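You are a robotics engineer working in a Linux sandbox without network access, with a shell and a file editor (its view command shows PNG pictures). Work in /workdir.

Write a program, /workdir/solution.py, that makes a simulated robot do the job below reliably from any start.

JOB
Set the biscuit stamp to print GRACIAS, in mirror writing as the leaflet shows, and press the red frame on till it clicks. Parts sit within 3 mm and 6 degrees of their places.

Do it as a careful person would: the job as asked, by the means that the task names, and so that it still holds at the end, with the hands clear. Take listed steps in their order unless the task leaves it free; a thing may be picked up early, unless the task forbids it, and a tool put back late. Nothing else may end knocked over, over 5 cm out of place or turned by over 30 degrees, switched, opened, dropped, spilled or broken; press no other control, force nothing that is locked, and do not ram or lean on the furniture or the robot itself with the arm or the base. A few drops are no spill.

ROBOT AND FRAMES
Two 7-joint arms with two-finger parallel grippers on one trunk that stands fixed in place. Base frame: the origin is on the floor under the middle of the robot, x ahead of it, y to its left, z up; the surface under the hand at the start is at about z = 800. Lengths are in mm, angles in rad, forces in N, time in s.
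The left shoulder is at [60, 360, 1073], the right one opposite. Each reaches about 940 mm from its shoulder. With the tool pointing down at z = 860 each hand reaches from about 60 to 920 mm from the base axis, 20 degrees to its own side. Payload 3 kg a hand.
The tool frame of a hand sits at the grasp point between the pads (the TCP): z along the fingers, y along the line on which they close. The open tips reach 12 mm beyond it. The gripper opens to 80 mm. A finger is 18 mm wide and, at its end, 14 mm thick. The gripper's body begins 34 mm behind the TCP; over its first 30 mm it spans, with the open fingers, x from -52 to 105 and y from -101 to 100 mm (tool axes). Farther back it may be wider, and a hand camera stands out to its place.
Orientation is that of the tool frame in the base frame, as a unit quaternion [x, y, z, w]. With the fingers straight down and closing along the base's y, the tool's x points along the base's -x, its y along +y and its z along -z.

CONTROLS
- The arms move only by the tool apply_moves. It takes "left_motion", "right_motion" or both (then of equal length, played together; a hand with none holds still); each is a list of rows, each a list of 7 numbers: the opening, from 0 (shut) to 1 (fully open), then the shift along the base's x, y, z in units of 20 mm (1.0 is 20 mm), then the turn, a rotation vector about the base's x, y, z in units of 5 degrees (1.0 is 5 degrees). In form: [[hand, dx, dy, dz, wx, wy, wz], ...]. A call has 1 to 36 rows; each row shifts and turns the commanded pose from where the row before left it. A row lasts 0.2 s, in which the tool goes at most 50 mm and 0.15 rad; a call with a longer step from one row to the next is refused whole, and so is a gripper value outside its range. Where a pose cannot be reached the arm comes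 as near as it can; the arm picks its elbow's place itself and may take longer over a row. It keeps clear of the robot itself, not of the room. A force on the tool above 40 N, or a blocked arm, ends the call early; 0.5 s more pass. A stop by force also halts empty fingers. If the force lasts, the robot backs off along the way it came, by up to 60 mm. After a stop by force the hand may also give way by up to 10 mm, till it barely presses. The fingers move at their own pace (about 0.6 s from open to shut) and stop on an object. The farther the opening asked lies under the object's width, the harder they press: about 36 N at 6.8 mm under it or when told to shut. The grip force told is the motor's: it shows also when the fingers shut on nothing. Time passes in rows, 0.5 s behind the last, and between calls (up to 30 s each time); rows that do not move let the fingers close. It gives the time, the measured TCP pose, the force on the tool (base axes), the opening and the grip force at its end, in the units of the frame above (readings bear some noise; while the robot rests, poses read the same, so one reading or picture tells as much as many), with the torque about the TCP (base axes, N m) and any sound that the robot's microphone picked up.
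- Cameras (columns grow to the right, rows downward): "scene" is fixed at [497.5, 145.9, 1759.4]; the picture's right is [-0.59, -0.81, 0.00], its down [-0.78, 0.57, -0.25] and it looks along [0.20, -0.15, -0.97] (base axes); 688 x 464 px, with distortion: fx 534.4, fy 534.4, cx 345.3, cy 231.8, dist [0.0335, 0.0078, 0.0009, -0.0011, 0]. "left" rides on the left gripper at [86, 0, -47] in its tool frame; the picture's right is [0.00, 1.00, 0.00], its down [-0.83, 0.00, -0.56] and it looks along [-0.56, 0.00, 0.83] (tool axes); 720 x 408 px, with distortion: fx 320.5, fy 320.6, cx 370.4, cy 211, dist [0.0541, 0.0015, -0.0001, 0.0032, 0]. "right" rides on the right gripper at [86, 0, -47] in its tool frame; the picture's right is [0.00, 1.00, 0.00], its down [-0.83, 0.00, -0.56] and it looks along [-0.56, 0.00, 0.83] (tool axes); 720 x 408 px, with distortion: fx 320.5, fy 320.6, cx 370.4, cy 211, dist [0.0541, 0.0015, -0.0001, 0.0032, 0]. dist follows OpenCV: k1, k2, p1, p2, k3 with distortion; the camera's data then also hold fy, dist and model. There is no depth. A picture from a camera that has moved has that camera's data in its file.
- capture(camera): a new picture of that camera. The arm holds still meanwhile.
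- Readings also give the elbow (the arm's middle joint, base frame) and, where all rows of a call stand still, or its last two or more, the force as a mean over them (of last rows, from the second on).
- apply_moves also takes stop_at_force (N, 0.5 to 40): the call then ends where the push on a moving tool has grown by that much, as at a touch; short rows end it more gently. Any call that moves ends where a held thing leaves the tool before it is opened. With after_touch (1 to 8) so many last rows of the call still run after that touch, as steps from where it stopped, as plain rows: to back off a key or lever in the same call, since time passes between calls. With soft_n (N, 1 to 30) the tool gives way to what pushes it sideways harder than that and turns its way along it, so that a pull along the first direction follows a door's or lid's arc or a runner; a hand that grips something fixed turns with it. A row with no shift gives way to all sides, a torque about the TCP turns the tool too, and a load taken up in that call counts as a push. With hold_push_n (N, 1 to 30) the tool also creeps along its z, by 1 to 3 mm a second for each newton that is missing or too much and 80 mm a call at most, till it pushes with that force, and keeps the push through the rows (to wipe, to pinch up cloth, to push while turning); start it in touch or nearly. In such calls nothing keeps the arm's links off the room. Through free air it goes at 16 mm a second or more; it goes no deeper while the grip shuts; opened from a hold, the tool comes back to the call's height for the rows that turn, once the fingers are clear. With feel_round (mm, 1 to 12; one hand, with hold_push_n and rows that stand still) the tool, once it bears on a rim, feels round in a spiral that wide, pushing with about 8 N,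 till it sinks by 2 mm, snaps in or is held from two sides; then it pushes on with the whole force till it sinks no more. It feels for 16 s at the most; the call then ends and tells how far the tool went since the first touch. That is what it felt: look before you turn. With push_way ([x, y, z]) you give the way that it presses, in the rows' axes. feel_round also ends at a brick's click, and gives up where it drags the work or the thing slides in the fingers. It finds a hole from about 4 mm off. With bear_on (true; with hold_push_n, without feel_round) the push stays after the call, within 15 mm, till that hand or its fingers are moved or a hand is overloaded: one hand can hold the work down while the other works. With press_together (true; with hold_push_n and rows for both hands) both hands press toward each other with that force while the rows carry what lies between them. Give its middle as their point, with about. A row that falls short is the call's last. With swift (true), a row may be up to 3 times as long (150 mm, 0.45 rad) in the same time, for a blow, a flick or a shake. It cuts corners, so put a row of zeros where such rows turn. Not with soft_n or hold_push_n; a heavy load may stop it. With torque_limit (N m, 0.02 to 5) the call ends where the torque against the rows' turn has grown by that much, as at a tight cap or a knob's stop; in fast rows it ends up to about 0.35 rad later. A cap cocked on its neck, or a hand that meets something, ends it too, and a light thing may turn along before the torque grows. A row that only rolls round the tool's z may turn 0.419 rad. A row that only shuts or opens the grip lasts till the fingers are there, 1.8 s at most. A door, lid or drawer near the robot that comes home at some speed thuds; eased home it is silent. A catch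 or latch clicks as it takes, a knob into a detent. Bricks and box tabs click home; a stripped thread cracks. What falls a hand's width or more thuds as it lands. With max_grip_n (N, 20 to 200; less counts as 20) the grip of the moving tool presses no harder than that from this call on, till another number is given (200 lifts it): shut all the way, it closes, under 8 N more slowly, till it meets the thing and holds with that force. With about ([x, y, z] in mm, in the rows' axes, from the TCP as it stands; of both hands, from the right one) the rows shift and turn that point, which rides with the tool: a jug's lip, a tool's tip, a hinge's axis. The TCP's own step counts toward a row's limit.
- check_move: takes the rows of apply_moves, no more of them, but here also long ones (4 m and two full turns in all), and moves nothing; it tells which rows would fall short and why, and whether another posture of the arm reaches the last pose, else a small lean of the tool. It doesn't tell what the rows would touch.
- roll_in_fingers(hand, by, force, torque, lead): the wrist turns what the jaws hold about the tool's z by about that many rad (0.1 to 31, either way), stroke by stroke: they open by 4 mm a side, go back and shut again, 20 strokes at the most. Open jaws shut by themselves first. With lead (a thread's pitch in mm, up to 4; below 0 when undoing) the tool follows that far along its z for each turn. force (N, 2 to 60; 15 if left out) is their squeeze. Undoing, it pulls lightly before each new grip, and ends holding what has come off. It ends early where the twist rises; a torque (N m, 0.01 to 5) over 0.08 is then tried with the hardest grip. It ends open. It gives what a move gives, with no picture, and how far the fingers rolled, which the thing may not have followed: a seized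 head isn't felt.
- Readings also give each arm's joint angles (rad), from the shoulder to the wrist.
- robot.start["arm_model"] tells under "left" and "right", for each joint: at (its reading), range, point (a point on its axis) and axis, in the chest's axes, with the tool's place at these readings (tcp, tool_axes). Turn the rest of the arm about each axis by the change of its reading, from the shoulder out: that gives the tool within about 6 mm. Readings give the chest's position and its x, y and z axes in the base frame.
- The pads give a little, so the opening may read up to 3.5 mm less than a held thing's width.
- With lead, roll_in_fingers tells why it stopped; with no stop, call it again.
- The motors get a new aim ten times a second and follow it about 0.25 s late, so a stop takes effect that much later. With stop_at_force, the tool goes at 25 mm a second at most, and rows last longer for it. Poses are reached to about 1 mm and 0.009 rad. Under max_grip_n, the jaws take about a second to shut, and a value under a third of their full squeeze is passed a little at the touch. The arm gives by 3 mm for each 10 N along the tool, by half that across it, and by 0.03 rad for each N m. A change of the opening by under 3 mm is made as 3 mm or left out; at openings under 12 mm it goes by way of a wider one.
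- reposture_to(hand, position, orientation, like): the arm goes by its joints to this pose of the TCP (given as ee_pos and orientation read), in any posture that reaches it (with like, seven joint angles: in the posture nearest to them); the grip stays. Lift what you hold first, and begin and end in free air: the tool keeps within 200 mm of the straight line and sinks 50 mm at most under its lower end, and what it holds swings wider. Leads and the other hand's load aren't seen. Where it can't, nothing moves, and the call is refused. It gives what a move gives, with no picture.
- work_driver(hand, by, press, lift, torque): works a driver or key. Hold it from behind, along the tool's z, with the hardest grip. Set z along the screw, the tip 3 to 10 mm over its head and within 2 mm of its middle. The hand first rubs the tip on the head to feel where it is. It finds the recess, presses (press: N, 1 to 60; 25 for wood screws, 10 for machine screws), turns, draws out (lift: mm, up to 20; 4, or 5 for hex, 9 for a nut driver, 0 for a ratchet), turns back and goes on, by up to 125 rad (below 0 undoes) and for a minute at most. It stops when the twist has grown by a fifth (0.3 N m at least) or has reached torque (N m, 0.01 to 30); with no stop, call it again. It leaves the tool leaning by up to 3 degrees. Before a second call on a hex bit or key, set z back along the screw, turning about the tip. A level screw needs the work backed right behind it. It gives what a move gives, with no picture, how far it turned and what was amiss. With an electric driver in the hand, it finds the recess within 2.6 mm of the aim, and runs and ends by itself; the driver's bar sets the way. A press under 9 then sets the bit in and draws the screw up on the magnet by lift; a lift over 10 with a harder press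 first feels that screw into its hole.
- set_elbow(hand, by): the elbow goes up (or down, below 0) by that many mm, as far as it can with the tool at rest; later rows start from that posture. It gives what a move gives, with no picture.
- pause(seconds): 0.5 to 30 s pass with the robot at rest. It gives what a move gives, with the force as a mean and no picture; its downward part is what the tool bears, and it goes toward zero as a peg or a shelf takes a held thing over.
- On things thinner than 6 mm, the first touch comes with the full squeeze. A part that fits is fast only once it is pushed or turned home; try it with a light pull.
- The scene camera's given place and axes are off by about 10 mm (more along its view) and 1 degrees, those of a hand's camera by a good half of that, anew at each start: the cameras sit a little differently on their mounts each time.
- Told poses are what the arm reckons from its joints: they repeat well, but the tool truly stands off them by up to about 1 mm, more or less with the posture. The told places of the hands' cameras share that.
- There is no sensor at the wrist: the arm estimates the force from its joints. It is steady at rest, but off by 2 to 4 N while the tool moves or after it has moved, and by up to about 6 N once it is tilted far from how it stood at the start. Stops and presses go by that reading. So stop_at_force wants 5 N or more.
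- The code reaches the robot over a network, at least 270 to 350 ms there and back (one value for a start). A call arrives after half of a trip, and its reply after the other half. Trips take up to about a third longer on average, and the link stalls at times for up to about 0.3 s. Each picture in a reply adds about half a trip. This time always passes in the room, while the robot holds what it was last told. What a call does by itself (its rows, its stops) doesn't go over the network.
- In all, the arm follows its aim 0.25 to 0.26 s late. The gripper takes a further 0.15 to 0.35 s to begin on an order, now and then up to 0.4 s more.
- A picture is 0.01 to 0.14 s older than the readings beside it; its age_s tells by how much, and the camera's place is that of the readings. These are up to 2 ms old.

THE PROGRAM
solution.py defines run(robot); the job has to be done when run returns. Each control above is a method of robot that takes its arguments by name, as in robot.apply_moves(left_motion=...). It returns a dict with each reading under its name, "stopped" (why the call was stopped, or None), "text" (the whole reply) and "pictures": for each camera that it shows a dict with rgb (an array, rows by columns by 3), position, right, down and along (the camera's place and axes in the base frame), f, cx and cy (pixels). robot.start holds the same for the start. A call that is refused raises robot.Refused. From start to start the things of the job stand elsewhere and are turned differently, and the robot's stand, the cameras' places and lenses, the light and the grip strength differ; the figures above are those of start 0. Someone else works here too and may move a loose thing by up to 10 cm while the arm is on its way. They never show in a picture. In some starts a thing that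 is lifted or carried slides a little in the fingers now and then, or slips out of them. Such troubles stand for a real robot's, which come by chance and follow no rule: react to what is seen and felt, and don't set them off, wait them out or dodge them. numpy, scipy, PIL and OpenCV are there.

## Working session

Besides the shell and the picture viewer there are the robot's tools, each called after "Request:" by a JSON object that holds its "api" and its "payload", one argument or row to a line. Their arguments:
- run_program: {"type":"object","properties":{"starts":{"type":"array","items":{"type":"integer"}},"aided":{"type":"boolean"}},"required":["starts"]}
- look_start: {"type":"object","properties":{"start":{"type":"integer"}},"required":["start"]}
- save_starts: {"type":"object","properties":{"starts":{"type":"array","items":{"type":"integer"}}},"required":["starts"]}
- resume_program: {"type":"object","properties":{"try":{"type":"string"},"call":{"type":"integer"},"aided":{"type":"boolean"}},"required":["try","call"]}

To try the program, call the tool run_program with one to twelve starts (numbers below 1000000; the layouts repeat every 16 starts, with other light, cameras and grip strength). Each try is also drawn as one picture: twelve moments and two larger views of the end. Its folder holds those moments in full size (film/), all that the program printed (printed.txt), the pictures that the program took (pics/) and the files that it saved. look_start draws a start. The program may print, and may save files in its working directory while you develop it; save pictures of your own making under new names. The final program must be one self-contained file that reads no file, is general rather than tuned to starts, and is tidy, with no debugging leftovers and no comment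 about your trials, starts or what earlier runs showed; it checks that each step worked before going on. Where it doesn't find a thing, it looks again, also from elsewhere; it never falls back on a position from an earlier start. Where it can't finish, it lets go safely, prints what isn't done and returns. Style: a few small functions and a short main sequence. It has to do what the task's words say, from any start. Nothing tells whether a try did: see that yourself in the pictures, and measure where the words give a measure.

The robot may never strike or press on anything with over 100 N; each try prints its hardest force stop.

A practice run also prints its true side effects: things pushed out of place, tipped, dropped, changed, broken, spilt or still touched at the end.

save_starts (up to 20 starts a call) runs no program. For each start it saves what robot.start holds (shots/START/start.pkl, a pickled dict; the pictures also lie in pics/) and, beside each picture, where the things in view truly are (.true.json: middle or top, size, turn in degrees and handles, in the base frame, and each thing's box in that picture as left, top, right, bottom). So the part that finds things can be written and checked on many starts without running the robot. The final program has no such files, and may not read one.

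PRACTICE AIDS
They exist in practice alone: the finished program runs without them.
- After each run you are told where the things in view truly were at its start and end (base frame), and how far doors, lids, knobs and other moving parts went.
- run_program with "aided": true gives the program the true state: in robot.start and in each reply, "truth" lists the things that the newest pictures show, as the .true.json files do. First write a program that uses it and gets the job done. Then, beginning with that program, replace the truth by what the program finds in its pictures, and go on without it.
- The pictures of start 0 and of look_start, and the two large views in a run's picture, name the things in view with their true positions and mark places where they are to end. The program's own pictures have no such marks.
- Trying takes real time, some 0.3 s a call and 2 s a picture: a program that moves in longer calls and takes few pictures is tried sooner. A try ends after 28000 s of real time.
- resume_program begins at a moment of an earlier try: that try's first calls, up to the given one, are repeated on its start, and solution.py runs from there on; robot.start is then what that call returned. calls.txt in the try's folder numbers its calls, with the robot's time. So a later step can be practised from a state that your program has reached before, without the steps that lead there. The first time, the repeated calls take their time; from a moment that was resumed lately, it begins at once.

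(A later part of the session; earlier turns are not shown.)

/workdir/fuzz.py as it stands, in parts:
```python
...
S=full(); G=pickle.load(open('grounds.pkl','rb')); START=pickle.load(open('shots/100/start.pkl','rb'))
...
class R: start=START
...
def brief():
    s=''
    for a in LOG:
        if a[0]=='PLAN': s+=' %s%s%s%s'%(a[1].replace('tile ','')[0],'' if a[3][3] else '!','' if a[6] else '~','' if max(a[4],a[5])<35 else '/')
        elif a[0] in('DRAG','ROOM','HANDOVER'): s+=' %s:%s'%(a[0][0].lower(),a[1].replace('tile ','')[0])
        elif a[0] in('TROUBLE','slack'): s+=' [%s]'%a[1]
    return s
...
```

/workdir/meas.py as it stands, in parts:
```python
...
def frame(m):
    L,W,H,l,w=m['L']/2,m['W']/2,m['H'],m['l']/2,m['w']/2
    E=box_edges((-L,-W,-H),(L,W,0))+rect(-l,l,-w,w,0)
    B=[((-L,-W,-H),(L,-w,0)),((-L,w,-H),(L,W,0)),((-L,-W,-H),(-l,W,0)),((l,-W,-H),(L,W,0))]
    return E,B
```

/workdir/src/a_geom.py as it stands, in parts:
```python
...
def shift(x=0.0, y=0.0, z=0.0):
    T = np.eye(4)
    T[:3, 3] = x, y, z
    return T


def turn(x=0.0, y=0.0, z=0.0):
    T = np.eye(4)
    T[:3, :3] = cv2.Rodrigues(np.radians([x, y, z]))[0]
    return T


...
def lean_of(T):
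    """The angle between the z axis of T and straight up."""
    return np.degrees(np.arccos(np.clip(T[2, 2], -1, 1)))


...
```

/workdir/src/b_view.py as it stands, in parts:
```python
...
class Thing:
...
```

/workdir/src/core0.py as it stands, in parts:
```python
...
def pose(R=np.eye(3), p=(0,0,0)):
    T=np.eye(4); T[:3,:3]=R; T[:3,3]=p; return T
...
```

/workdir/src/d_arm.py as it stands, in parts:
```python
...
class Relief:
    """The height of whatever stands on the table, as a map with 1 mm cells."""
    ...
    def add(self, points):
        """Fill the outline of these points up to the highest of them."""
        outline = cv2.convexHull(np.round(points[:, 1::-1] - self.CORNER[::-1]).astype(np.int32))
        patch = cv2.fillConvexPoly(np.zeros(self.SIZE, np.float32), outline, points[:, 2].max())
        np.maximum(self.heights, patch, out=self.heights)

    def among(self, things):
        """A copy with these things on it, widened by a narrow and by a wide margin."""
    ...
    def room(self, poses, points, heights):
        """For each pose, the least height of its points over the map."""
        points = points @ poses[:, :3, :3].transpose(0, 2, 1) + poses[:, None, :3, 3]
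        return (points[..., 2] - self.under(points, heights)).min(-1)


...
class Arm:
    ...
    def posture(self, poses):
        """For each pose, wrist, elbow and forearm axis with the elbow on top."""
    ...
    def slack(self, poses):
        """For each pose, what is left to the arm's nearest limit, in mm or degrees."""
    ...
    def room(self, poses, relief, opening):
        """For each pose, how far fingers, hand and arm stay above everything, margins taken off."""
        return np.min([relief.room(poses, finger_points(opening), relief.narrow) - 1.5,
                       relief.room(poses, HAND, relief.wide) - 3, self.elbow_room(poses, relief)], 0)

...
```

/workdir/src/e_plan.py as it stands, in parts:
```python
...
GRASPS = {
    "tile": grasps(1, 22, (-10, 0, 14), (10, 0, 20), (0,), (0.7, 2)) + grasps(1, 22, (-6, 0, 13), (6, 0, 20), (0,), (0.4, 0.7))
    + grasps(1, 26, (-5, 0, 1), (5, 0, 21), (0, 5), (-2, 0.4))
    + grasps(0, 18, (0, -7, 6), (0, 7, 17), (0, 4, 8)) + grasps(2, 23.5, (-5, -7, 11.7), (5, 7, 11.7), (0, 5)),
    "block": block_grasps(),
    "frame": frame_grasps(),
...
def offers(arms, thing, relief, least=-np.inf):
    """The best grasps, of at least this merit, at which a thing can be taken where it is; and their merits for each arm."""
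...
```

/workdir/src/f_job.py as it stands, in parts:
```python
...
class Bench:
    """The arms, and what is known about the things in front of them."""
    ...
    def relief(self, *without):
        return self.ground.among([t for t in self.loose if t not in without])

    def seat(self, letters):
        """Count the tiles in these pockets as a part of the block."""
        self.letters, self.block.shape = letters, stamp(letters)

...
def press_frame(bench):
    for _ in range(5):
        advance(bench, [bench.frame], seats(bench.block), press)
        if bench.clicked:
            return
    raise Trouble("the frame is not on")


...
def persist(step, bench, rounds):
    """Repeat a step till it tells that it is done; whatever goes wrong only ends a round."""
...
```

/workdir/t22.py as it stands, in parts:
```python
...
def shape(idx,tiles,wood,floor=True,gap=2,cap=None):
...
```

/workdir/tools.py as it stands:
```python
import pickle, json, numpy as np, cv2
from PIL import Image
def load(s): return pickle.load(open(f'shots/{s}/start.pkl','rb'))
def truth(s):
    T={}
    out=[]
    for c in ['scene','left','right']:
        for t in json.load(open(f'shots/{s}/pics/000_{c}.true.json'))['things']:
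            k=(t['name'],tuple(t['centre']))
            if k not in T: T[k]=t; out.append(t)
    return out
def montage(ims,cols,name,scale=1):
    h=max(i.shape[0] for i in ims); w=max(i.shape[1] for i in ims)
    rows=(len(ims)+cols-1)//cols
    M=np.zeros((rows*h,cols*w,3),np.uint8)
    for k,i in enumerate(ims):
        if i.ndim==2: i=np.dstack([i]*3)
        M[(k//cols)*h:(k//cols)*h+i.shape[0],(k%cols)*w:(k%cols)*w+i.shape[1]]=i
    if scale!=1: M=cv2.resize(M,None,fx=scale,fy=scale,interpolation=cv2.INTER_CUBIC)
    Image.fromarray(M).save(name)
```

```bash
cd /workdir && export OMP_NUM_THREADS=1 OPENBLAS_NUM_THREADS=1; timeout 560 python3 fuzz.py 0-52 | cut -c1-170
```

```text
0 ok       657,-143 blk 720,-145,-90  G~ G R A C!~ C I A S f 4s
1 ok       753,-125 blk 812,-131,-90  G~ G~/ G R A C!~ C d:I I~ I~/ I A!~ A d:S S~ S f 16s
2 ok   rev 631,85 blk 575,81,90  G R!~ R~/ R A C I d:A A~ A S f 8s
3 ok   rev 623,84 blk 771,73,28  b G R A C~/ C d:I I A S f 7s
4 ok       691,15 blk 749,11,-90  G R A C I~ I A!~ A~/ A S!~ S f 9s
5 ok       733,-62 blk 578,-44,-171  b d:G d:G d:G G!~ G R A!~ A d:C d:C d:C r:I I!~/ C~ C~/ C I~/ I A d:S S~ S~/ S f 31s
6 ok       668,-87 blk 727,-90,-90  G R!~ R A~ A C I A~/ A S f 7s
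7 ok       745,-18 blk 808,-10,-90  b G R A C I A S f 3s
8 ok   rev 728,21 blk 669,20,90  G R!~ R A~ A~ A C I A S f!~ f 7s
9 ok       660,-47 blk 724,-53,-90  G!~ G R~ R~/ R A!~ A C~ C I A S f 10s
10 ok       649,-9 blk 712,-12,-92  G R A C I A~ A~/ A S f 6s
11 ok   rev 659,58 blk 845,127,23  b G R~ R A C~ C~/ C I A~ A~/ A S f 10s
12 ok   rev 722,4 blk 666,7,101  G R~ R~/ R A C I A S f 5s
13 ok       739,-12 blk 603,-84,-179  b G!~ G R A!~ A d:C C I A~ A~/ A S~ S f 14s
14 ok       670,-30 blk 732,-35,-90  G R!~ R A C~ C~/ C I~ I A!~ A~/ A S f 12s
15 ok       734,-91 blk 793,-95,-91  G~ G R~ R A C I~ I A!~ A S~ S f 8s
16 ok       680,-134 blk 743,-140,-103  G!~ G R A C I A S f 4s
17 ok       642,-55 blk 488,-37,-70  b G R A C~/ C I A S f 4s
18 ok   rev 690,16 blk 630,19,90  G d:R R~ R A~ A C I A S!~ S f 8s
19 ok   rev 719,15 blk 659,20,90  G R A~ A!~ A C~ C d:I I~ I A S~ S f!~ f 12s
20 ok   rev 654,-4 blk 840,-18,17  b G R A C I A~ A~/ A S~ S~/ S f 9s
21 ok       704,-29 blk 603,-50,-103  b G R A C I A S f 3s
22 ok   rev 617,-8 blk 719,-15,153  b G R A!~ A C I A S f 5s
23 ok       709,-128 blk 597,-153,-143  b G R A C I d:A A~ A~/ A S f 9s
24 ok   rev 646,54 blk 785,65,157  b G d:R R A C~ C~/ C I!~ I A~ A~/ A S f 11s
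25 ok   rev 590,8 blk 764,-72,178  b G R~/ R A~ A C I A S f 5s
26 ok       652,-138 blk 512,-189,-65  b G R A C I A~ A~/ A S f 6s
27 ok       663,-129 blk 545,-198,-178  b G R A~ A C I~ I~/ I A S f 7s
28 ok       743,-19 blk 582,52,-22  b G!~ G R A C!~ C I~ I~/ I A!~ A S f 10s
29 ok   rev 660,47 blk 853,-13,70  b/ G~ G~/ G R A C I A S f 6s
30 ok   rev 650,-8 blk 762,37,58  b G R A C I A S~ S~/ S f 6s
31 ok       629,-35 blk 441,-64,-170  b G R A C I A S f 3s
32 ok   rev 670,29 blk 773,59,174  b! G R A C I A S~ S~/ S f!~ f 7s
33 ok   rev 669,98 blk 829,112,135  b G R A C I A S f 3s
34 ok   rev 712,11 blk 831,9,158  b G!~ G R!~ R A C I d:A A~ A~/ A~ A S f 14s
35 ok   rev 654,101 blk 844,37,81  b! G R A C I A S f 3s
36 ok   rev 645,96 blk 793,126,96  b G R A~ A C I~ I~/ I A~ A~/ A S f 8s
37 ok       712,-138 blk 561,-109,-3  b G R~ R A d:C C~ C I!~ I A~/ A S~/ S f 10s
38 ok       654,-27 blk 467,-96,-29  b G R A~ A C I!~ I A S f 5s
39 ok       695,-126 blk 577,-140,-152  b G R A C I!~ I A~ A S~ S~/ S f 8s
40 ok       717,10 blk 610,-20,-94  b G R A C I A S f 3s
41 ok       727,-128 blk 563,-185,-87  b G R A C I~ I A S f 4s
42 ok       681,-4 blk 579,61,-42  b d:G G R~ R~/ R A C~ C I A~ A~/ A S~ S f 11s
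43 ok       626,-146 blk 454,-161,-44  b G R~ R A C I A S f 4s
44 ok   rev 626,32 blk 739,-21,29  b G~ G~/ G R A C~ C~/ C I A~ A~ A~ A~ A~ A~/ A S~ S f 19s
45 ok       693,-20 blk 574,-22,-36  b G R A~ A!~ A C~ C I~/ I A S f 8s
46 ok       630,-103 blk 447,-173,-66  b G~/ G R~/ R A C I~/ I A S~ S~/ S f 9s
47 ok       725,-70 blk 562,-146,-143  b G R A d:C d:C C I A~ A S f 9s
48 ok   rev 673,46 blk 786,71,106  b G R A C I~ I~/ I d:A A~ A S f 10s
49 ok   rev 673,30 blk 863,56,139  b G R!~ R A C I A S f 4s
50 ok       736,-56 blk 605,-15,-168  b G~ G~/ G R A C I A~ A S~ S f 8s
51 ok       662,-106 blk 491,-152,-35  b G r:b b R~/ R A C I~ I A~ A S f 9s
52 ok       700,-61 blk 598,-70,-108  b G R!~ R A~ A C~ C I A~ A~/ A S f 10s
```

```bash
cd /workdir && export OMP_NUM_THREADS=1 OPENBLAS_NUM_THREADS=1; python3 mkfinal.py && python3 -c "import solution" && cp solution.py final_v2.py && rm -rf src_v9 && cp -r src src_v9; diff final_v1.py final_v2.py | head -150
```

```text
undefined set()
1749 lines, longest 130
852a853,859
>     def elbow_room(self, poses, relief):
>         """For each pose, how far upper arm and forearm stay above everything. The forearm bulges inward at the wrist."""
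>         wrist, elbow, forearm = self.posture(poses)
>         bulge = wrist - 90 * self.side * unit(np.cross(forearm, poses[:, :3, 2]))
>         links = np.r_[[bulge], np.linspace(wrist, elbow, 9), np.linspace(elbow, self.shoulder, 7)[1:4]][:, :, None] + JOINT
>         return (links[..., 2] - relief.under(links, relief.wide)).min((0, 2))
> 
855,856d861
<         wrist, elbow, _ = self.posture(poses)
<         links = np.r_[np.linspace(wrist, elbow, 9), np.linspace(elbow, self.shoulder, 7)[1:4]][:, :, None] + JOINT
858,859c863,868
<                        relief.room(poses, HAND, relief.wide) - 3,
<                        (links[..., 2] - relief.under(links, relief.wide)).min((0, 2))], 0)
---
>                        relief.room(poses, HAND, relief.wide) - 3, self.elbow_room(poses, relief)], 0)
> 
>     def sag(self):
>         """How much lower the load may come to hang: the block is heavy enough to swing in a grip off its middle."""
>         off = abs(self.grasp.pose[0, 3]) if self.load and self.load.shape.name == "block" else 0
>         return 70 + off if off > 15 else 0
862c871
<         """The same for the hand as it is now, with what it holds."""
---
>         """The room of the hand as it is now, with what it holds."""
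865c874
<             room = np.minimum(room, relief.room(poses, apply(self.hold, self.load.shape.hull), relief.wide))
---
>             room = np.minimum(room, relief.room(poses, apply(self.hold, self.load.shape.hull), relief.wide) - self.sag())
922c931
<         """Bring an elbow that has strayed back on top, where there is room for it."""
---
>         """Bring an elbow that has strayed back on top, the sooner the nearer it is to something, if the hand has room."""
924c933,934
<         if stray < 0.35 or self.clearance(here, relief)[0] < 20 + 40 * stray ** 2:
---
>         allowed = np.clip(self.elbow_room(here, relief)[0] / 250, 0.12, 0.35)
>         if stray < allowed or self.clearance(here, relief)[0] < 20 + 40 * stray ** 2:
970,971c980,981
<         if self.pose[2, 3] < TABLE + 110:
<             self.slide(shift(z=50) @ self.pose)
---
>         if self.pose[2, 3] < TABLE + 110 + self.sag():
>             self.slide(shift(z=50 + self.sag()) @ self.pose)
1156c1166
<         total[:, [moves > 0 and sits_at(thing, [T], 10, 10) for T in places]] = -np.inf
---
>         total[:, [moves > 0 and sits_at(thing, [settled(T)], 10, 10) for T in places]] = -np.inf
1396c1406,1407
<             guesses = [thing.pose @ shift(x, y) for x, y in [(0, 0), *product(range(-6, 7, 2), (-1.5, 1.5))]]
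---
>             sideways = range(-9, 10, 3) if self.clicked else (-1.5, 1.5)
>             guesses = [thing.pose @ shift(x, y) for x, y in [(0, 0), *product(range(-6, 7, 2), sideways)]]
1445c1456
<     arm.slide(shift(z=45) @ arm.pose)
---
>     arm.slide(shift(z=45 + arm.sag()) @ arm.pose)
1456a1468,1480
> def tip_down(arm, place):
>     """Lay down a block that has swung in the fingers and stands on one end: draw the hand round that end."""
>     goal, foot = place @ inv(arm.hold), apply(place, (-95 * np.sign(arm.grasp.pose[0, 3]), 0, -39))
>     out, height = goal[:3, 3] - foot, arm.pose[2, 3] - foot[2]
>     radius = max(norm(out), height)
>     angles = np.linspace(*np.arcsin(np.array([height, out[2]]) / radius), 24)[:, None]
>     arc = radius * (1.15 * np.cos(angles) * unit(out * (1, 1, 0)) + np.sin(angles) * (0, 0, 1))
>     arc = [shift(*point - arc[-1] + (0, 0, 0.5)) @ goal for point in arc]
>     arm.follow([shift(z=8) @ arm.pose])
>     arm.slide(shift(z=8) @ arc[0])
>     arm.follow(arc, stop_at_force=15)
> 
> 
1460c1484
<     bench.send(arm, shift(z=30) @ goal)
---
>     bench.send(arm, shift(z=30 + arm.sag()) @ goal)
1462c1486,1488
<     if arm.pose[2, 3] - goal[2, 3] > 10:
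---
>     if arm.pose[2, 3] - goal[2, 3] > 10 and arm.sag():
>         tip_down(arm, place)
>     if arm.pose[2, 3] - goal[2, 3] > (20 if arm.sag() else 10):
1545a1572
>     When many such moves have led nowhere, any grasp will do for a while.
1549c1576
<     moves = [(carry, t, goals, finish, -4) for t in things]
---
>     moves = [(carry, t, goals, finish, -4 if bench.moves % 10 < 6 else -np.inf) for t in things]
1683c1710
<         bench.send(arm, shift(z=120) @ goal)
---
>         bench.send(arm, shift(z=120 + arm.sag()) @ goal)
1707,1712c1734
< def run(robot):
<     bench = Bench(robot)
<     persist(assemble, bench, ROUNDS)
<     if bench.clicked:
<         persist(Bench.inspect, bench, 3)
<     persist(withdraw, bench, 3)
---
> def report(bench, checked):
1716c1738,1748
<     print("The frame has clicked on." if bench.clicked else "Not done: the frame is not pressed on.")
---
>     if not bench.clicked:
>         print("Not done: the frame is not pressed on.")
>     else:
>         print("Done: the word is set and the frame has clicked on." if checked else "The frame has clicked on, unchecked by eye.")
> 
> 
> def run(robot):
>     bench = Bench(robot)
>     checked = persist(assemble, bench, ROUNDS) and persist(Bench.inspect, bench, 3)
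>     persist(withdraw, bench, 3)
>     report(bench, checked)
```

Request:
{"api": "run_program", "payload": {
  "starts": [406,407,411,412,413]
}}

```text
start 406: the program ran to its end; ended at 839 s after 327 calls; force stops 0; side effects: none; picture: runs/043_start406/film.png
truly, at the start (base frame, mm): stamp block middle [530.0, 70.0, 831.0], turned 90.0 degrees; letter g tile middle [495.0, 254.0, 824.0], turned -1.0 degrees; letter r tile middle [475.0, -13.0, 824.0], turned 153.0 degrees; letter a tile middle [627.0, 326.0, 812.0], turned -113.0 degrees; letter c tile middle [723.0, -91.0, 824.0], turned -53.0 degrees; letter i tile middle [676.0, 337.0, 812.0], turned -5.0 degrees; letter a tile middle [495.0, -141.0, 824.0], turned 77.0 degrees; letter s tile middle [476.0, 320.0, 809.0], turned -146.0 degrees; stamp frame middle [758.0, 197.0, 810.0], turned 87.0 degrees; letter p tile middle [610.0, 260.0, 824.0], turned -88.0 degrees; small green board middle [590.0, 70.0, 806.0], turned 90.0 degrees; dough ball middle [553.0, 355.0, 820.0]; stamp leaflet middle [325.0, 60.0, 933.0], turned 90.0 degrees; letter e tile middle [530.0, -65.0, 824.0], turned 89.0 degrees; dough ball middle [547.0, 433.0, 820.0]; letter u tile middle [615.0, -120.0, 824.0], turned 93.0 degrees
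truly, at the end (base frame, mm): stamp block middle [531.0, 68.0, 831.0], turned 90.0 degrees; letter g tile middle [531.0, 134.0, 854.0], turned 90.0 degrees; letter r tile middle [531.0, 113.0, 854.0], turned 89.0 degrees; letter a tile middle [531.0, 90.0, 854.0], turned 90.0 degrees; letter c tile middle [531.0, 68.0, 854.0], turned 90.0 degrees; letter i tile middle [531.0, 46.0, 854.0], turned -90.0 degrees; letter a tile middle [530.0, 24.0, 854.0], turned 89.0 degrees; letter s tile middle [531.0, 2.0, 854.0], turned -90.0 degrees; stamp frame middle [531.0, 68.0, 848.0], turned 90.0 degrees; wooden biscuit press middle [685.0, -405.0, 843.0], turned -90.0 degrees; dough ball middle [547.0, 433.0, 820.0]; dough ball middle [566.0, 565.0, 818.0]; dough ball middle [522.0, 515.0, 819.0]; dough ball middle [553.0, 355.0, 820.0]; dough ball middle [478.0, 443.0, 817.0]; dough ball middle [501.0, 591.0, 820.0]
Trouble: the tile slipped out of the fingers
Trouble: the tile is not where it was
Trouble: the tile slipped out of the fingers
Done: the word is set and the frame has clicked on.

start 407: the program ran to its end; ended at 1777 s after 638 calls; force stops 0; side effects: none; picture: runs/043_start407/film.png
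truly, at the start (base frame, mm): stamp block middle [630.0, 70.0, 831.0], turned 90.0 degrees; letter g tile middle [729.0, 344.0, 812.0], turned -104.0 degrees; letter r tile middle [718.0, -71.0, 824.0], turned -175.0 degrees; letter a tile middle [536.0, 198.0, 809.0], turned 155.0 degrees; letter c tile middle [571.0, -123.0, 824.0], turned 171.0 degrees; letter i tile middle [724.0, 223.0, 824.0], turned -110.0 degrees; letter a tile middle [774.0, -135.0, 824.0], turned 171.0 degrees; letter s tile middle [768.0, 242.0, 824.0], turned 94.0 degrees; stamp frame middle [866.0, -12.0, 818.0], turned 14.0 degrees; stamp leaflet middle [422.0, 56.0, 933.0], turned 89.0 degrees; weighing scale middle [512.0, -350.0, 858.0], turned -90.0 degrees; letter p tile middle [710.0, 260.0, 824.0], turned -88.0 degrees; dough ball middle [653.0, 355.0, 820.0]; dough block middle [475.0, 359.0, 811.0]; scale tare key middle [384.0, -390.0, 865.0], slid to -0.0 (shut 0.0, open 2.0); small green board middle [690.0, 70.0, 806.0], turned 90.0 degrees
truly, at the end (base frame, mm): stamp block middle [630.0, 69.0, 831.0], turned 90.0 degrees; letter g tile middle [630.0, 135.0, 854.0], turned 90.0 degrees; letter r tile middle [630.0, 113.0, 854.0], turned 90.0 degrees; letter a tile middle [630.0, 25.0, 854.0], turned 91.0 degrees; letter c tile middle [630.0, 69.0, 854.0], turned 90.0 degrees; letter i tile middle [630.0, 48.0, 854.0], turned 90.0 degrees; letter a tile middle [630.0, 91.0, 854.0], turned 90.0 degrees; letter s tile middle [630.0, 4.0, 854.0], turned 90.0 degrees; stamp frame middle [923.0, -47.0, 810.0], turned 16.0 degrees; dough ball middle [622.0, 515.0, 819.0]; dough ball middle [647.0, 433.0, 820.0]; dough ball middle [578.0, 443.0, 817.0]; weighing scale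 middle [512.0, -350.0, 858.0], turned -90.0 degrees; dough ball middle [545.0, 535.0, 819.0]; dough ball middle [666.0, 565.0, 818.0]; dough ball middle [601.0, 591.0, 820.0]
truly, parts that move: scale tare key slides from 0 (shut) to 2 (open) mm: -0 at the start, -0 to -0 on the way, -0 at the end
Trouble: the frame is not where it was
Trouble: no hand can get at a part
Trouble: no hand can get at a part
Trouble: no hand can get at a part
Trouble: no hand can get at a part
Trouble: no hand can get at a part
Trouble: no hand can get at a part
Trouble: no hand can get at a part
Trouble: no hand can get at a part
Trouble: no hand can get at a part
Trouble: no hand can get at a part
Trouble: no hand can get at a part
Trouble: no hand can get at a part
Trouble: no hand can get at a part
Not done: the frame is not pressed on.

start 411: the program ran to its end; ended at 866 s after 382 calls; force stops 0; side effects: none; picture: runs/043_start411/film.png
truly, at the start (base frame, mm): stamp block middle [728.0, 105.0, 831.0], turned -82.0 degrees; letter g tile middle [597.0, 322.0, 813.0], turned 133.0 degrees; letter r tile middle [502.0, 11.0, 824.0], turned 15.0 degrees; letter a tile middle [494.0, 219.0, 824.0], turned -63.0 degrees; letter c tile middle [451.0, -88.0, 824.0], turned 177.0 degrees; letter i tile middle [622.0, 345.0, 812.0], turned -40.0 degrees; letter a tile middle [595.0, -29.0, 824.0], turned 170.0 degrees; letter s tile middle [533.0, 112.0, 824.0], turned -13.0 degrees; stamp frame middle [650.0, 70.0, 822.0], turned 90.0 degrees; letter p tile middle [610.0, 260.0, 824.0], turned -88.0 degrees; letter u tile middle [615.0, -120.0, 824.0], turned 93.0 degrees; dough ball middle [553.0, 355.0, 820.0]; letter e tile middle [530.0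, -65.0, 824.0], turned 89.0 degrees; weighing scale middle [412.0, -350.0, 858.0], turned -90.0 degrees; small green board middle [590.0, 70.0, 806.0], turned 90.0 degrees; dough ball middle [547.0, 433.0, 820.0]
truly, at the end (base frame, mm): stamp block middle [791.0, 130.0, 819.0], turned -90.0 degrees; letter g tile middle [792.0, 196.0, 842.0], turned 90.0 degrees; letter r tile middle [792.0, 174.0, 842.0], turned 90.0 degrees; letter a tile middle [792.0, 152.0, 842.0], turned 90.0 degrees; letter c tile middle [792.0, 130.0, 842.0], turned 90.0 degrees; letter i tile middle [792.0, 108.0, 842.0], turned -90.0 degrees; letter a tile middle [792.0, 86.0, 842.0], turned 90.0 degrees; letter s tile middle [792.0, 64.0, 842.0], turned 90.0 degrees; stamp frame middle [791.0, 130.0, 836.0], turned -90.0 degrees; wooden biscuit press middle [685.0, -405.0, 843.0], turned -90.0 degrees; dough ball middle [547.0, 433.0, 820.0]; dough ball middle [566.0, 565.0, 818.0]; dough ball middle [522.0, 515.0, 819.0]; dough ball middle [553.0, 355.0, 820.0]; dough ball middle [478.0, 443.0, 817.0]; dough ball middle [501.0, 591.0, 820.0]
Trouble: the tile slipped out of the fingers
Trouble: the frame slipped out of the fingers
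Done: the word is set and the frame has clicked on.

start 412: the program ran to its end; ended at 481 s after 204 calls; force stops 0; side effects: none; picture: runs/043_start412/film.png
truly, at the start (base frame, mm): stamp block middle [526.0, 62.0, 831.0], turned 76.0 degrees; letter g tile middle [653.0, 355.0, 812.0], turned 10.0 degrees; letter r tile middle [714.0, 50.0, 824.0], turned 9.0 degrees; letter a tile middle [491.0, 217.0, 824.0], turned -42.0 degrees; letter c tile middle [667.0, -121.0, 824.0], turned 126.0 degrees; letter i tile middle [653.0, 196.0, 824.0], turned -180.0 degrees; letter a tile middle [462.0, -138.0, 824.0], turned 119.0 degrees; letter s tile middle [649.0, 314.0, 812.0], turned 70.0 degrees; stamp frame middle [761.0, 142.0, 819.0], turned 31.0 degrees; letter p tile middle [610.0, 260.0, 824.0], turned -88.0 degrees; letter u tile middle [615.0, -120.0, 824.0], turned 93.0 degrees; stamp leaflet middle [325.0, 60.0, 933.0], turned 90.0 degrees; weighing scale middle [412.0, -350.0, 858.0], turned -90.0 degrees; small green board middle [590.0, 70.0, 806.0], turned 90.0 degrees; letter e tile middle [530.0, -65.0, 824.0], turned 89.0 degrees; dough ball middle [553.0, 355.0, 820.0]
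truly, at the end (base frame, mm): stamp block middle [527.0, 60.0, 831.0], turned 76.0 degrees; letter g tile middle [543.0, 124.0, 854.0], turned 76.0 degrees; letter r tile middle [538.0, 102.0, 854.0], turned 76.0 degrees; letter a tile middle [532.0, 81.0, 854.0], turned 76.0 degrees; letter c tile middle [527.0, 60.0, 854.0], turned 76.0 degrees; letter i tile middle [521.0, 39.0, 854.0], turned 76.0 degrees; letter a tile middle [516.0, 17.0, 854.0], turned 76.0 degrees; letter s tile middle [511.0, -4.0, 854.0], turned -104.0 degrees; stamp frame middle [527.0, 60.0, 848.0], turned 76.0 degrees; wooden biscuit press middle [685.0, -405.0, 843.0], turned -90.0 degrees; dough ball middle [547.0, 433.0, 820.0]; dough ball middle [566.0, 565.0, 818.0]; dough ball middle [522.0, 515.0, 819.0]; dough ball middle [553.0, 355.0, 820.0]; dough ball middle [478.0, 443.0, 817.0]; dough ball middle [501.0, 591.0, 820.0]
truly, parts that move: scale tare key slides from 0 (shut) to 2 (open) mm: -0 at the start, -0 to -0 on the way, -0 at the end
Done: the word is set and the frame has clicked on.

start 413: the program ran to its end; ended at 559 s after 267 calls; force stops 0; side effects: none; picture: runs/043_start413/film.png
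truly, at the start (base frame, mm): stamp block middle [813.0, 38.0, 819.0], turned -90.0 degrees; letter g tile middle [603.0, 177.0, 824.0], turned -23.0 degrees; letter r tile middle [733.0, -158.0, 824.0], turned 163.0 degrees; letter a tile middle [658.0, 96.0, 824.0], turned 62.0 degrees; letter c tile middle [776.0, -154.0, 824.0], turned -55.0 degrees; letter i tile middle [648.0, 261.0, 812.0], turned 28.0 degrees; letter a tile middle [485.0, -146.0, 809.0], turned 105.0 degrees; letter s tile middle [544.0, 197.0, 824.0], turned 60.0 degrees; stamp frame middle [807.0, 252.0, 810.0], turned -93.0 degrees; weighing scale middle [462.0, -400.0, 858.0], turned -90.0 degrees; stamp leaflet middle [375.0, 10.0, 933.0], turned 90.0 degrees; letter e tile middle [580.0, -115.0, 824.0], turned 89.0 degrees; letter p tile middle [660.0, 210.0, 824.0], turned -88.0 degrees; dough ball middle [603.0, 305.0, 820.0]; dough block middle [425.0, 309.0, 811.0]; letter u tile middle [665.0, -170.0, 824.0], turned 92.0 degrees
truly, at the end (base frame, mm): stamp block middle [580.0, 38.0, 831.0], turned -90.0 degrees; letter g tile middle [581.0, 104.0, 854.0], turned 89.0 degrees; letter r tile middle [580.0, 81.0, 854.0], turned 90.0 degrees; letter a tile middle [580.0, 60.0, 854.0], turned 89.0 degrees; letter c tile middle [580.0, 38.0, 854.0], turned 90.0 degrees; letter i tile middle [580.0, 15.0, 854.0], turned -91.0 degrees; letter a tile middle [580.0, -7.0, 854.0], turned 90.0 degrees; letter s tile middle [580.0, -29.0, 854.0], turned 90.0 degrees; stamp frame middle [580.0, 38.0, 848.0], turned -90.0 degrees; dough ball middle [616.0, 515.0, 818.0]; dough ball middle [572.0, 465.0, 819.0]; weighing scale middle [462.0, -400.0, 858.0], turned -90.0 degrees;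 dough ball middle [551.0, 541.0, 820.0]; dough ball middle [597.0, 383.0, 820.0]; wooden biscuit press middle [735.0, -455.0, 843.0], turned -90.0 degrees; dough ball middle [495.0, 485.0, 819.0]
Done: the word is set and the frame has clicked on.
```

```bash
cd /workdir; ls runs/043_start407 runs/043_start407/pics | head -20; ls runs/043_start407/pics | wc -l; tail -3 runs/043_start407/calls.txt
```

```text
runs/043_start407:
calls.txt
film
film.png
pics
printed.txt
solution.py

runs/043_start407/pics:
000_left.json
000_left.png
000_right.json
000_right.png
000_scene.json
000_scene.png
004_scene.json
004_scene.png
005_left.json
005_left.png
006_right.json
472
636 1769.4 s apply_moves
637 1769.9 s capture
638 1776.7 s apply_moves
```

View /workdir/runs/043_start407/film.png

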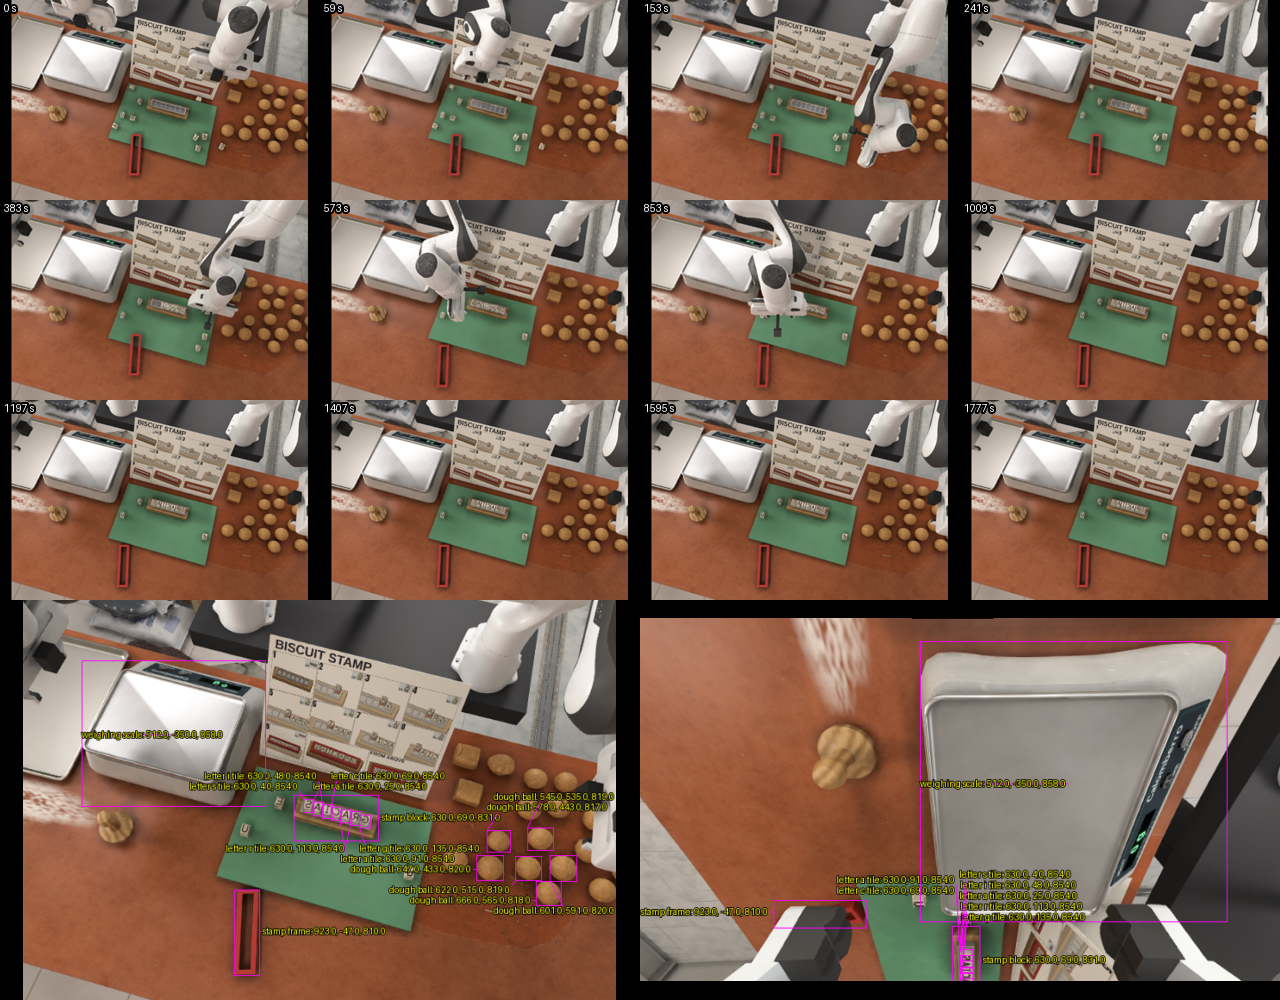

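```bash
cd /workdir && export OMP_NUM_THREADS=1 OPENBLAS_NUM_THREADS=1; cat > t78.py <<'E'
from fuzz import *
import fuzz, zlib
def load(name):
    d=pickle.load(open('things/b_%s.pkl'%name,'rb')); fuzz.LOG=[]
    b=S.Bench(R()); b.board=S.Thing(S.BOARD,d['board']); b.leaflet=S.Thing(S.LEAFLET,d['leaflet'])
    b.ground=S.Relief(np.frombuffer(zlib.decompress(d['ground']),np.float32).reshape(S.Relief.SIZE))
    for n,T,l in d['loose']:
        if n=='tile' and l not in ('P','E','U'): continue
        t=S.Thing(dict(tile=S.TILE,block=S.BLOCK,frame=S.FRAME)[n],T,l); b.loose.append(t)
        if n!='tile': setattr(b,n,t)
    b.seat(set(range(7))); return b
if __name__=='__main__':
    b=load('041_start327'); b.frame.pose=S.shift(923,-47,800)@S.turn(z=16); rel=b.relief(b.frame); a=b.arms[1]
    G=S.GRASPS['frame']; T=np.array([b.frame.pose@g.pose for g in G]); sl=a.slack(T)
    for i in np.argsort(-sl)[:25]:
        w,e,f=a.posture(T[i:i+1])
        print(G[i].width,G[i].pose[:3,3].round(),'lean %.0f slack %.1f room %.1f span %.0f bend %.0f'%(180-S.lean_of(T[i]),sl[i],a.room(T[i:i+1],rel,G[i].opening)[0],S.norm(w[0]-a.shoulder),np.degrees(np.arccos(f[0]@T[i][:3,2]))))
    S.persist(lambda b:S.press_frame(b) or True,b,1); print(brief())
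E
python3 t78.py
```

```text
44 [-57.   0.  20.] lean 30 slack -0.1 room -19.4 span 692 bend 24
44 [-57.   0.  20.] lean 30 slack -0.1 room -19.4 span 692 bend 24
44 [-59.   0.  23.] lean 30 slack -0.5 room -15.9 span 690 bend 24
44 [-59.   0.  23.] lean 30 slack -0.5 room -15.9 span 690 bend 24
44 [-61.   0.  28.] lean 30 slack -0.9 room -11.5 span 686 bend 23
44 [-61.   0.  28.] lean 30 slack -0.9 room -11.5 span 686 bend 23
44 [-58.   0.  28.] lean 20 slack -7.0 room 12.0 span 711 bend 44
44 [-58.   0.  28.] lean 20 slack -7.0 room 12.0 span 711 bend 44
44 [-57.   0.  23.] lean 20 slack -9.3 room 7.3 span 713 bend 44
44 [-57.   0.  23.] lean 20 slack -9.3 room 7.3 span 713 bend 44
44 [-55.   0.  19.] lean 20 slack -11.1 room 3.5 span 715 bend 45
44 [-55.   0.  19.] lean 20 slack -11.1 room 3.5 span 715 bend 45
44 [-6.  0. 28.] lean 30 slack -36.5 room -8.4 span 740 bend 40
44 [-6.  0. 28.] lean 30 slack -36.5 room -6.9 span 740 bend 40
44 [-56.   0.  27.] lean 10 slack -37.7 room 12.4 span 742 bend 64
44 [-56.   0.  27.] lean 10 slack -37.7 room 12.4 span 742 bend 64
44 [-55.   0.  22.] lean 10 slack -38.9 room 7.4 span 743 bend 63
44 [-55.   0.  22.] lean 10 slack -38.9 room 7.4 span 743 bend 63
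44 [-4.  0. 23.] lean 30 slack -39.6 room -10.1 span 744 bend 39
44 [-4.  0. 23.] lean 30 slack -39.6 room -12.7 span 744 bend 39
44 [-55.   0.  18.] lean 10 slack -40.0 room 3.5 span 744 bend 63
44 [-55.   0.  18.] lean 10 slack -40.0 room 3.5 span 744 bend 63
44 [-2.  0. 20.] lean 30 slack -42.1 room -16.2 span 746 bend 39
44 [-2.  0. 20.] lean 30 slack -42.1 room -12.6 span 746 bend 39
8.5 [-81.   0.  21.] lean 10 slack -44.7 room -5.3 span 749 bend 74
 [no hand can get at a part]
```

```bash
cd /workdir && export OMP_NUM_THREADS=1 OPENBLAS_NUM_THREADS=1; python3 - <<'E'
from tools import truth
import numpy as np
for n in range(16):
    T=truth(n); T=T.values() if isinstance(T,dict) else T; seen=set(); out=[]
    for t in T:
        c=np.array(t['centre']); k=(t['name'],tuple((c/5).round()))
        if k in seen or not any(w in t['name'] for w in('letter','stamp block','stamp frame','board')) or any(w in t['name'] for w in(' p ',' e ',' u ')): continue
        seen.add(k); d=np.hypot(c[0]-60,abs(c[1])-360)
        if d>740 or 'board' in t['name']: out.append('%s %d,%d(%d)'%(t['name'].replace('letter ','').replace(' tile','').replace('stamp ','').replace('small green ',''),c[0],c[1],d))
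    print(n,'; '.join(out))
E
grep -l "not where it was" runs/0[2-4]*/printed.txt | tr '\n' ' '
```

```text
0 block 766,-18(784); c 811,113(790); i 792,-190(751)
1 frame 768,139(741)
2 block 770,-120(749); a 811,-364(751); c 825,-75(816); i 842,-255(789); board 710,-120(692)
3 r 823,33(830); board 660,-70(666)
4 block 720,-20(742); r 763,113(745); board 660,-20(689)
5 r 787,-13(805); board 660,-120(646)
6 
7 a 774,-135(748); frame 866,-12(877)
8 c 769,1(794); i 815,-280(759); board 660,-120(646)
9 block 770,-70(766); c 803,113(782); i 797,-260(743); a 816,64(811)
10 
11 
12 board 590,70(604)
13 block 813,38(818); c 776,-154(745); frame 807,252(754)
14 g 899,-175(859); r 891,94(872); s 847,-261(793)
15 c 789,7(809); board 652,-25(680)
runs/021_start1/printed.txt runs/021_start12/printed.txt runs/021_start15/printed.txt runs/022_start4/printed.txt runs/023_start12/printed.txt runs/023_start14/printed.txt runs/023_start3/printed.txt runs/023_start4/printed.txt runs/023_start6/printed.txt runs/023_start9/printed.txt runs/024_start9/printed.txt runs/025_start11/printed.txt runs/025_start13/printed.txt runs/025_start4/printed.txt runs/028_start16/printed.txt runs/028_start25/printed.txt runs/033_start202/printed.txt runs/033_start208/printed.txt runs/033_start213/printed.txt runs/034_start209/printed.txt runs/035_start212/printed.txt runs/035_start217/printed.txt runs/035_start219/printed.txt runs/035_start236/printed.txt runs/036_start304/printed.txt runs/037_start310/printed.txt runs/037_start313/printed.txt runs/038_start318/printed.txt runs/038_start319/printed.txt runs/041_start317/printed.txt runs/041_start326/printed.txt runs/043_start406/printed.txt runs/043_start407/printed.txt 
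```

```bash
cd /workdir && export OMP_NUM_THREADS=1 OPENBLAS_NUM_THREADS=1; cat > t79.py <<'E'
from fuzz import *
b=S.Bench(R()); rel=S.Relief().among([]); a=b.arms[1]
def table(shape,z,rs,rest=np.eye(4)):
    print(shape.name,'yaw to radial:',*range(0,91,15))
    for r in rs:
        row=[]
        for yaw in range(0,91,15):
            t=S.Thing(shape,S.shift(*(a.shoulder[:2]+r*np.array([np.cos(.3),np.sin(.3)])),z)@S.turn(z=yaw+17)@rest)
            try: c,m=S.offers([a],t,rel); row.append('%5.1f%s'%(m.max(),' ' if c[0].neat else '!'))
            except S.NoWay: row.append('   -  ')
        print(r,*row)
table(S.FRAME,800,range(820,961,20)); table(S.BLOCK,839,range(820,961,20)); table(S.TILE,800,range(830,911,10))
E
python3 t79.py
```

```text
frame yaw to radial: 0 15 30 45 60 75 90
820  -0.3!  -0.4!  -0.7!  -0.5!  -1.1!  -1.4!  -2.5!
840  -0.8!  -0.8!  -0.6!  -1.2!  -1.5!  -2.4!  -2.4!
860  -0.8!  -1.0!  -1.5!  -1.7!  -2.3!  -2.4!    -  
880  -1.8!  -1.7!  -1.7!  -2.3!  -2.7!    -      -  
900  -1.8!  -2.0!  -3.3!    -      -      -      -  
920  -3.0!  -3.6!    -      -      -      -      -  
940    -      -      -      -      -      -      -  
960    -      -      -      -      -      -      -  
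block yaw to radial: 0 15 30 45 60 75 90
820  -1.2   -1.3   -1.2   -1.2   -1.9   -5.3!  -6.7!
840  -1.3   -1.4   -1.7   -2.1   -3.5   -6.6!  -8.7!
860  -2.4   -2.4   -2.2   -3.0   -5.7   -7.6!    -  
880  -2.5   -2.7   -3.1   -4.6   -7.1!    -      -  
900  -3.4   -3.3   -3.8   -5.6   -9.3!    -      -  
920  -3.8   -4.7   -5.2   -8.5!    -      -      -  
940  -4.6   -5.3     -      -      -      -      -  
960    -      -      -      -      -      -      -  
tile yaw to radial: 0 15 30 45 60 75 90
830  -1.4   -1.3   -1.1   -1.6   -1.3   -1.5   -1.6 
840  -1.3   -1.3   -1.6   -2.3   -1.8   -1.4   -1.5 
850  -1.7   -1.8   -2.5   -2.8   -2.5   -1.9   -1.8 
860  -3.2!  -2.8   -2.5   -3.7   -2.5   -2.8   -2.7!
870  -2.6   -2.6   -4.2!  -3.8!  -3.4   -2.7   -2.9 
880  -3.0!  -3.3!  -4.0!  -5.0!  -4.1   -3.4   -2.8 
890    -      -      -      -      -    -4.6!    -  
900    -      -      -      -      -      -      -  
910    -      -      -      -      -      -      -  
```

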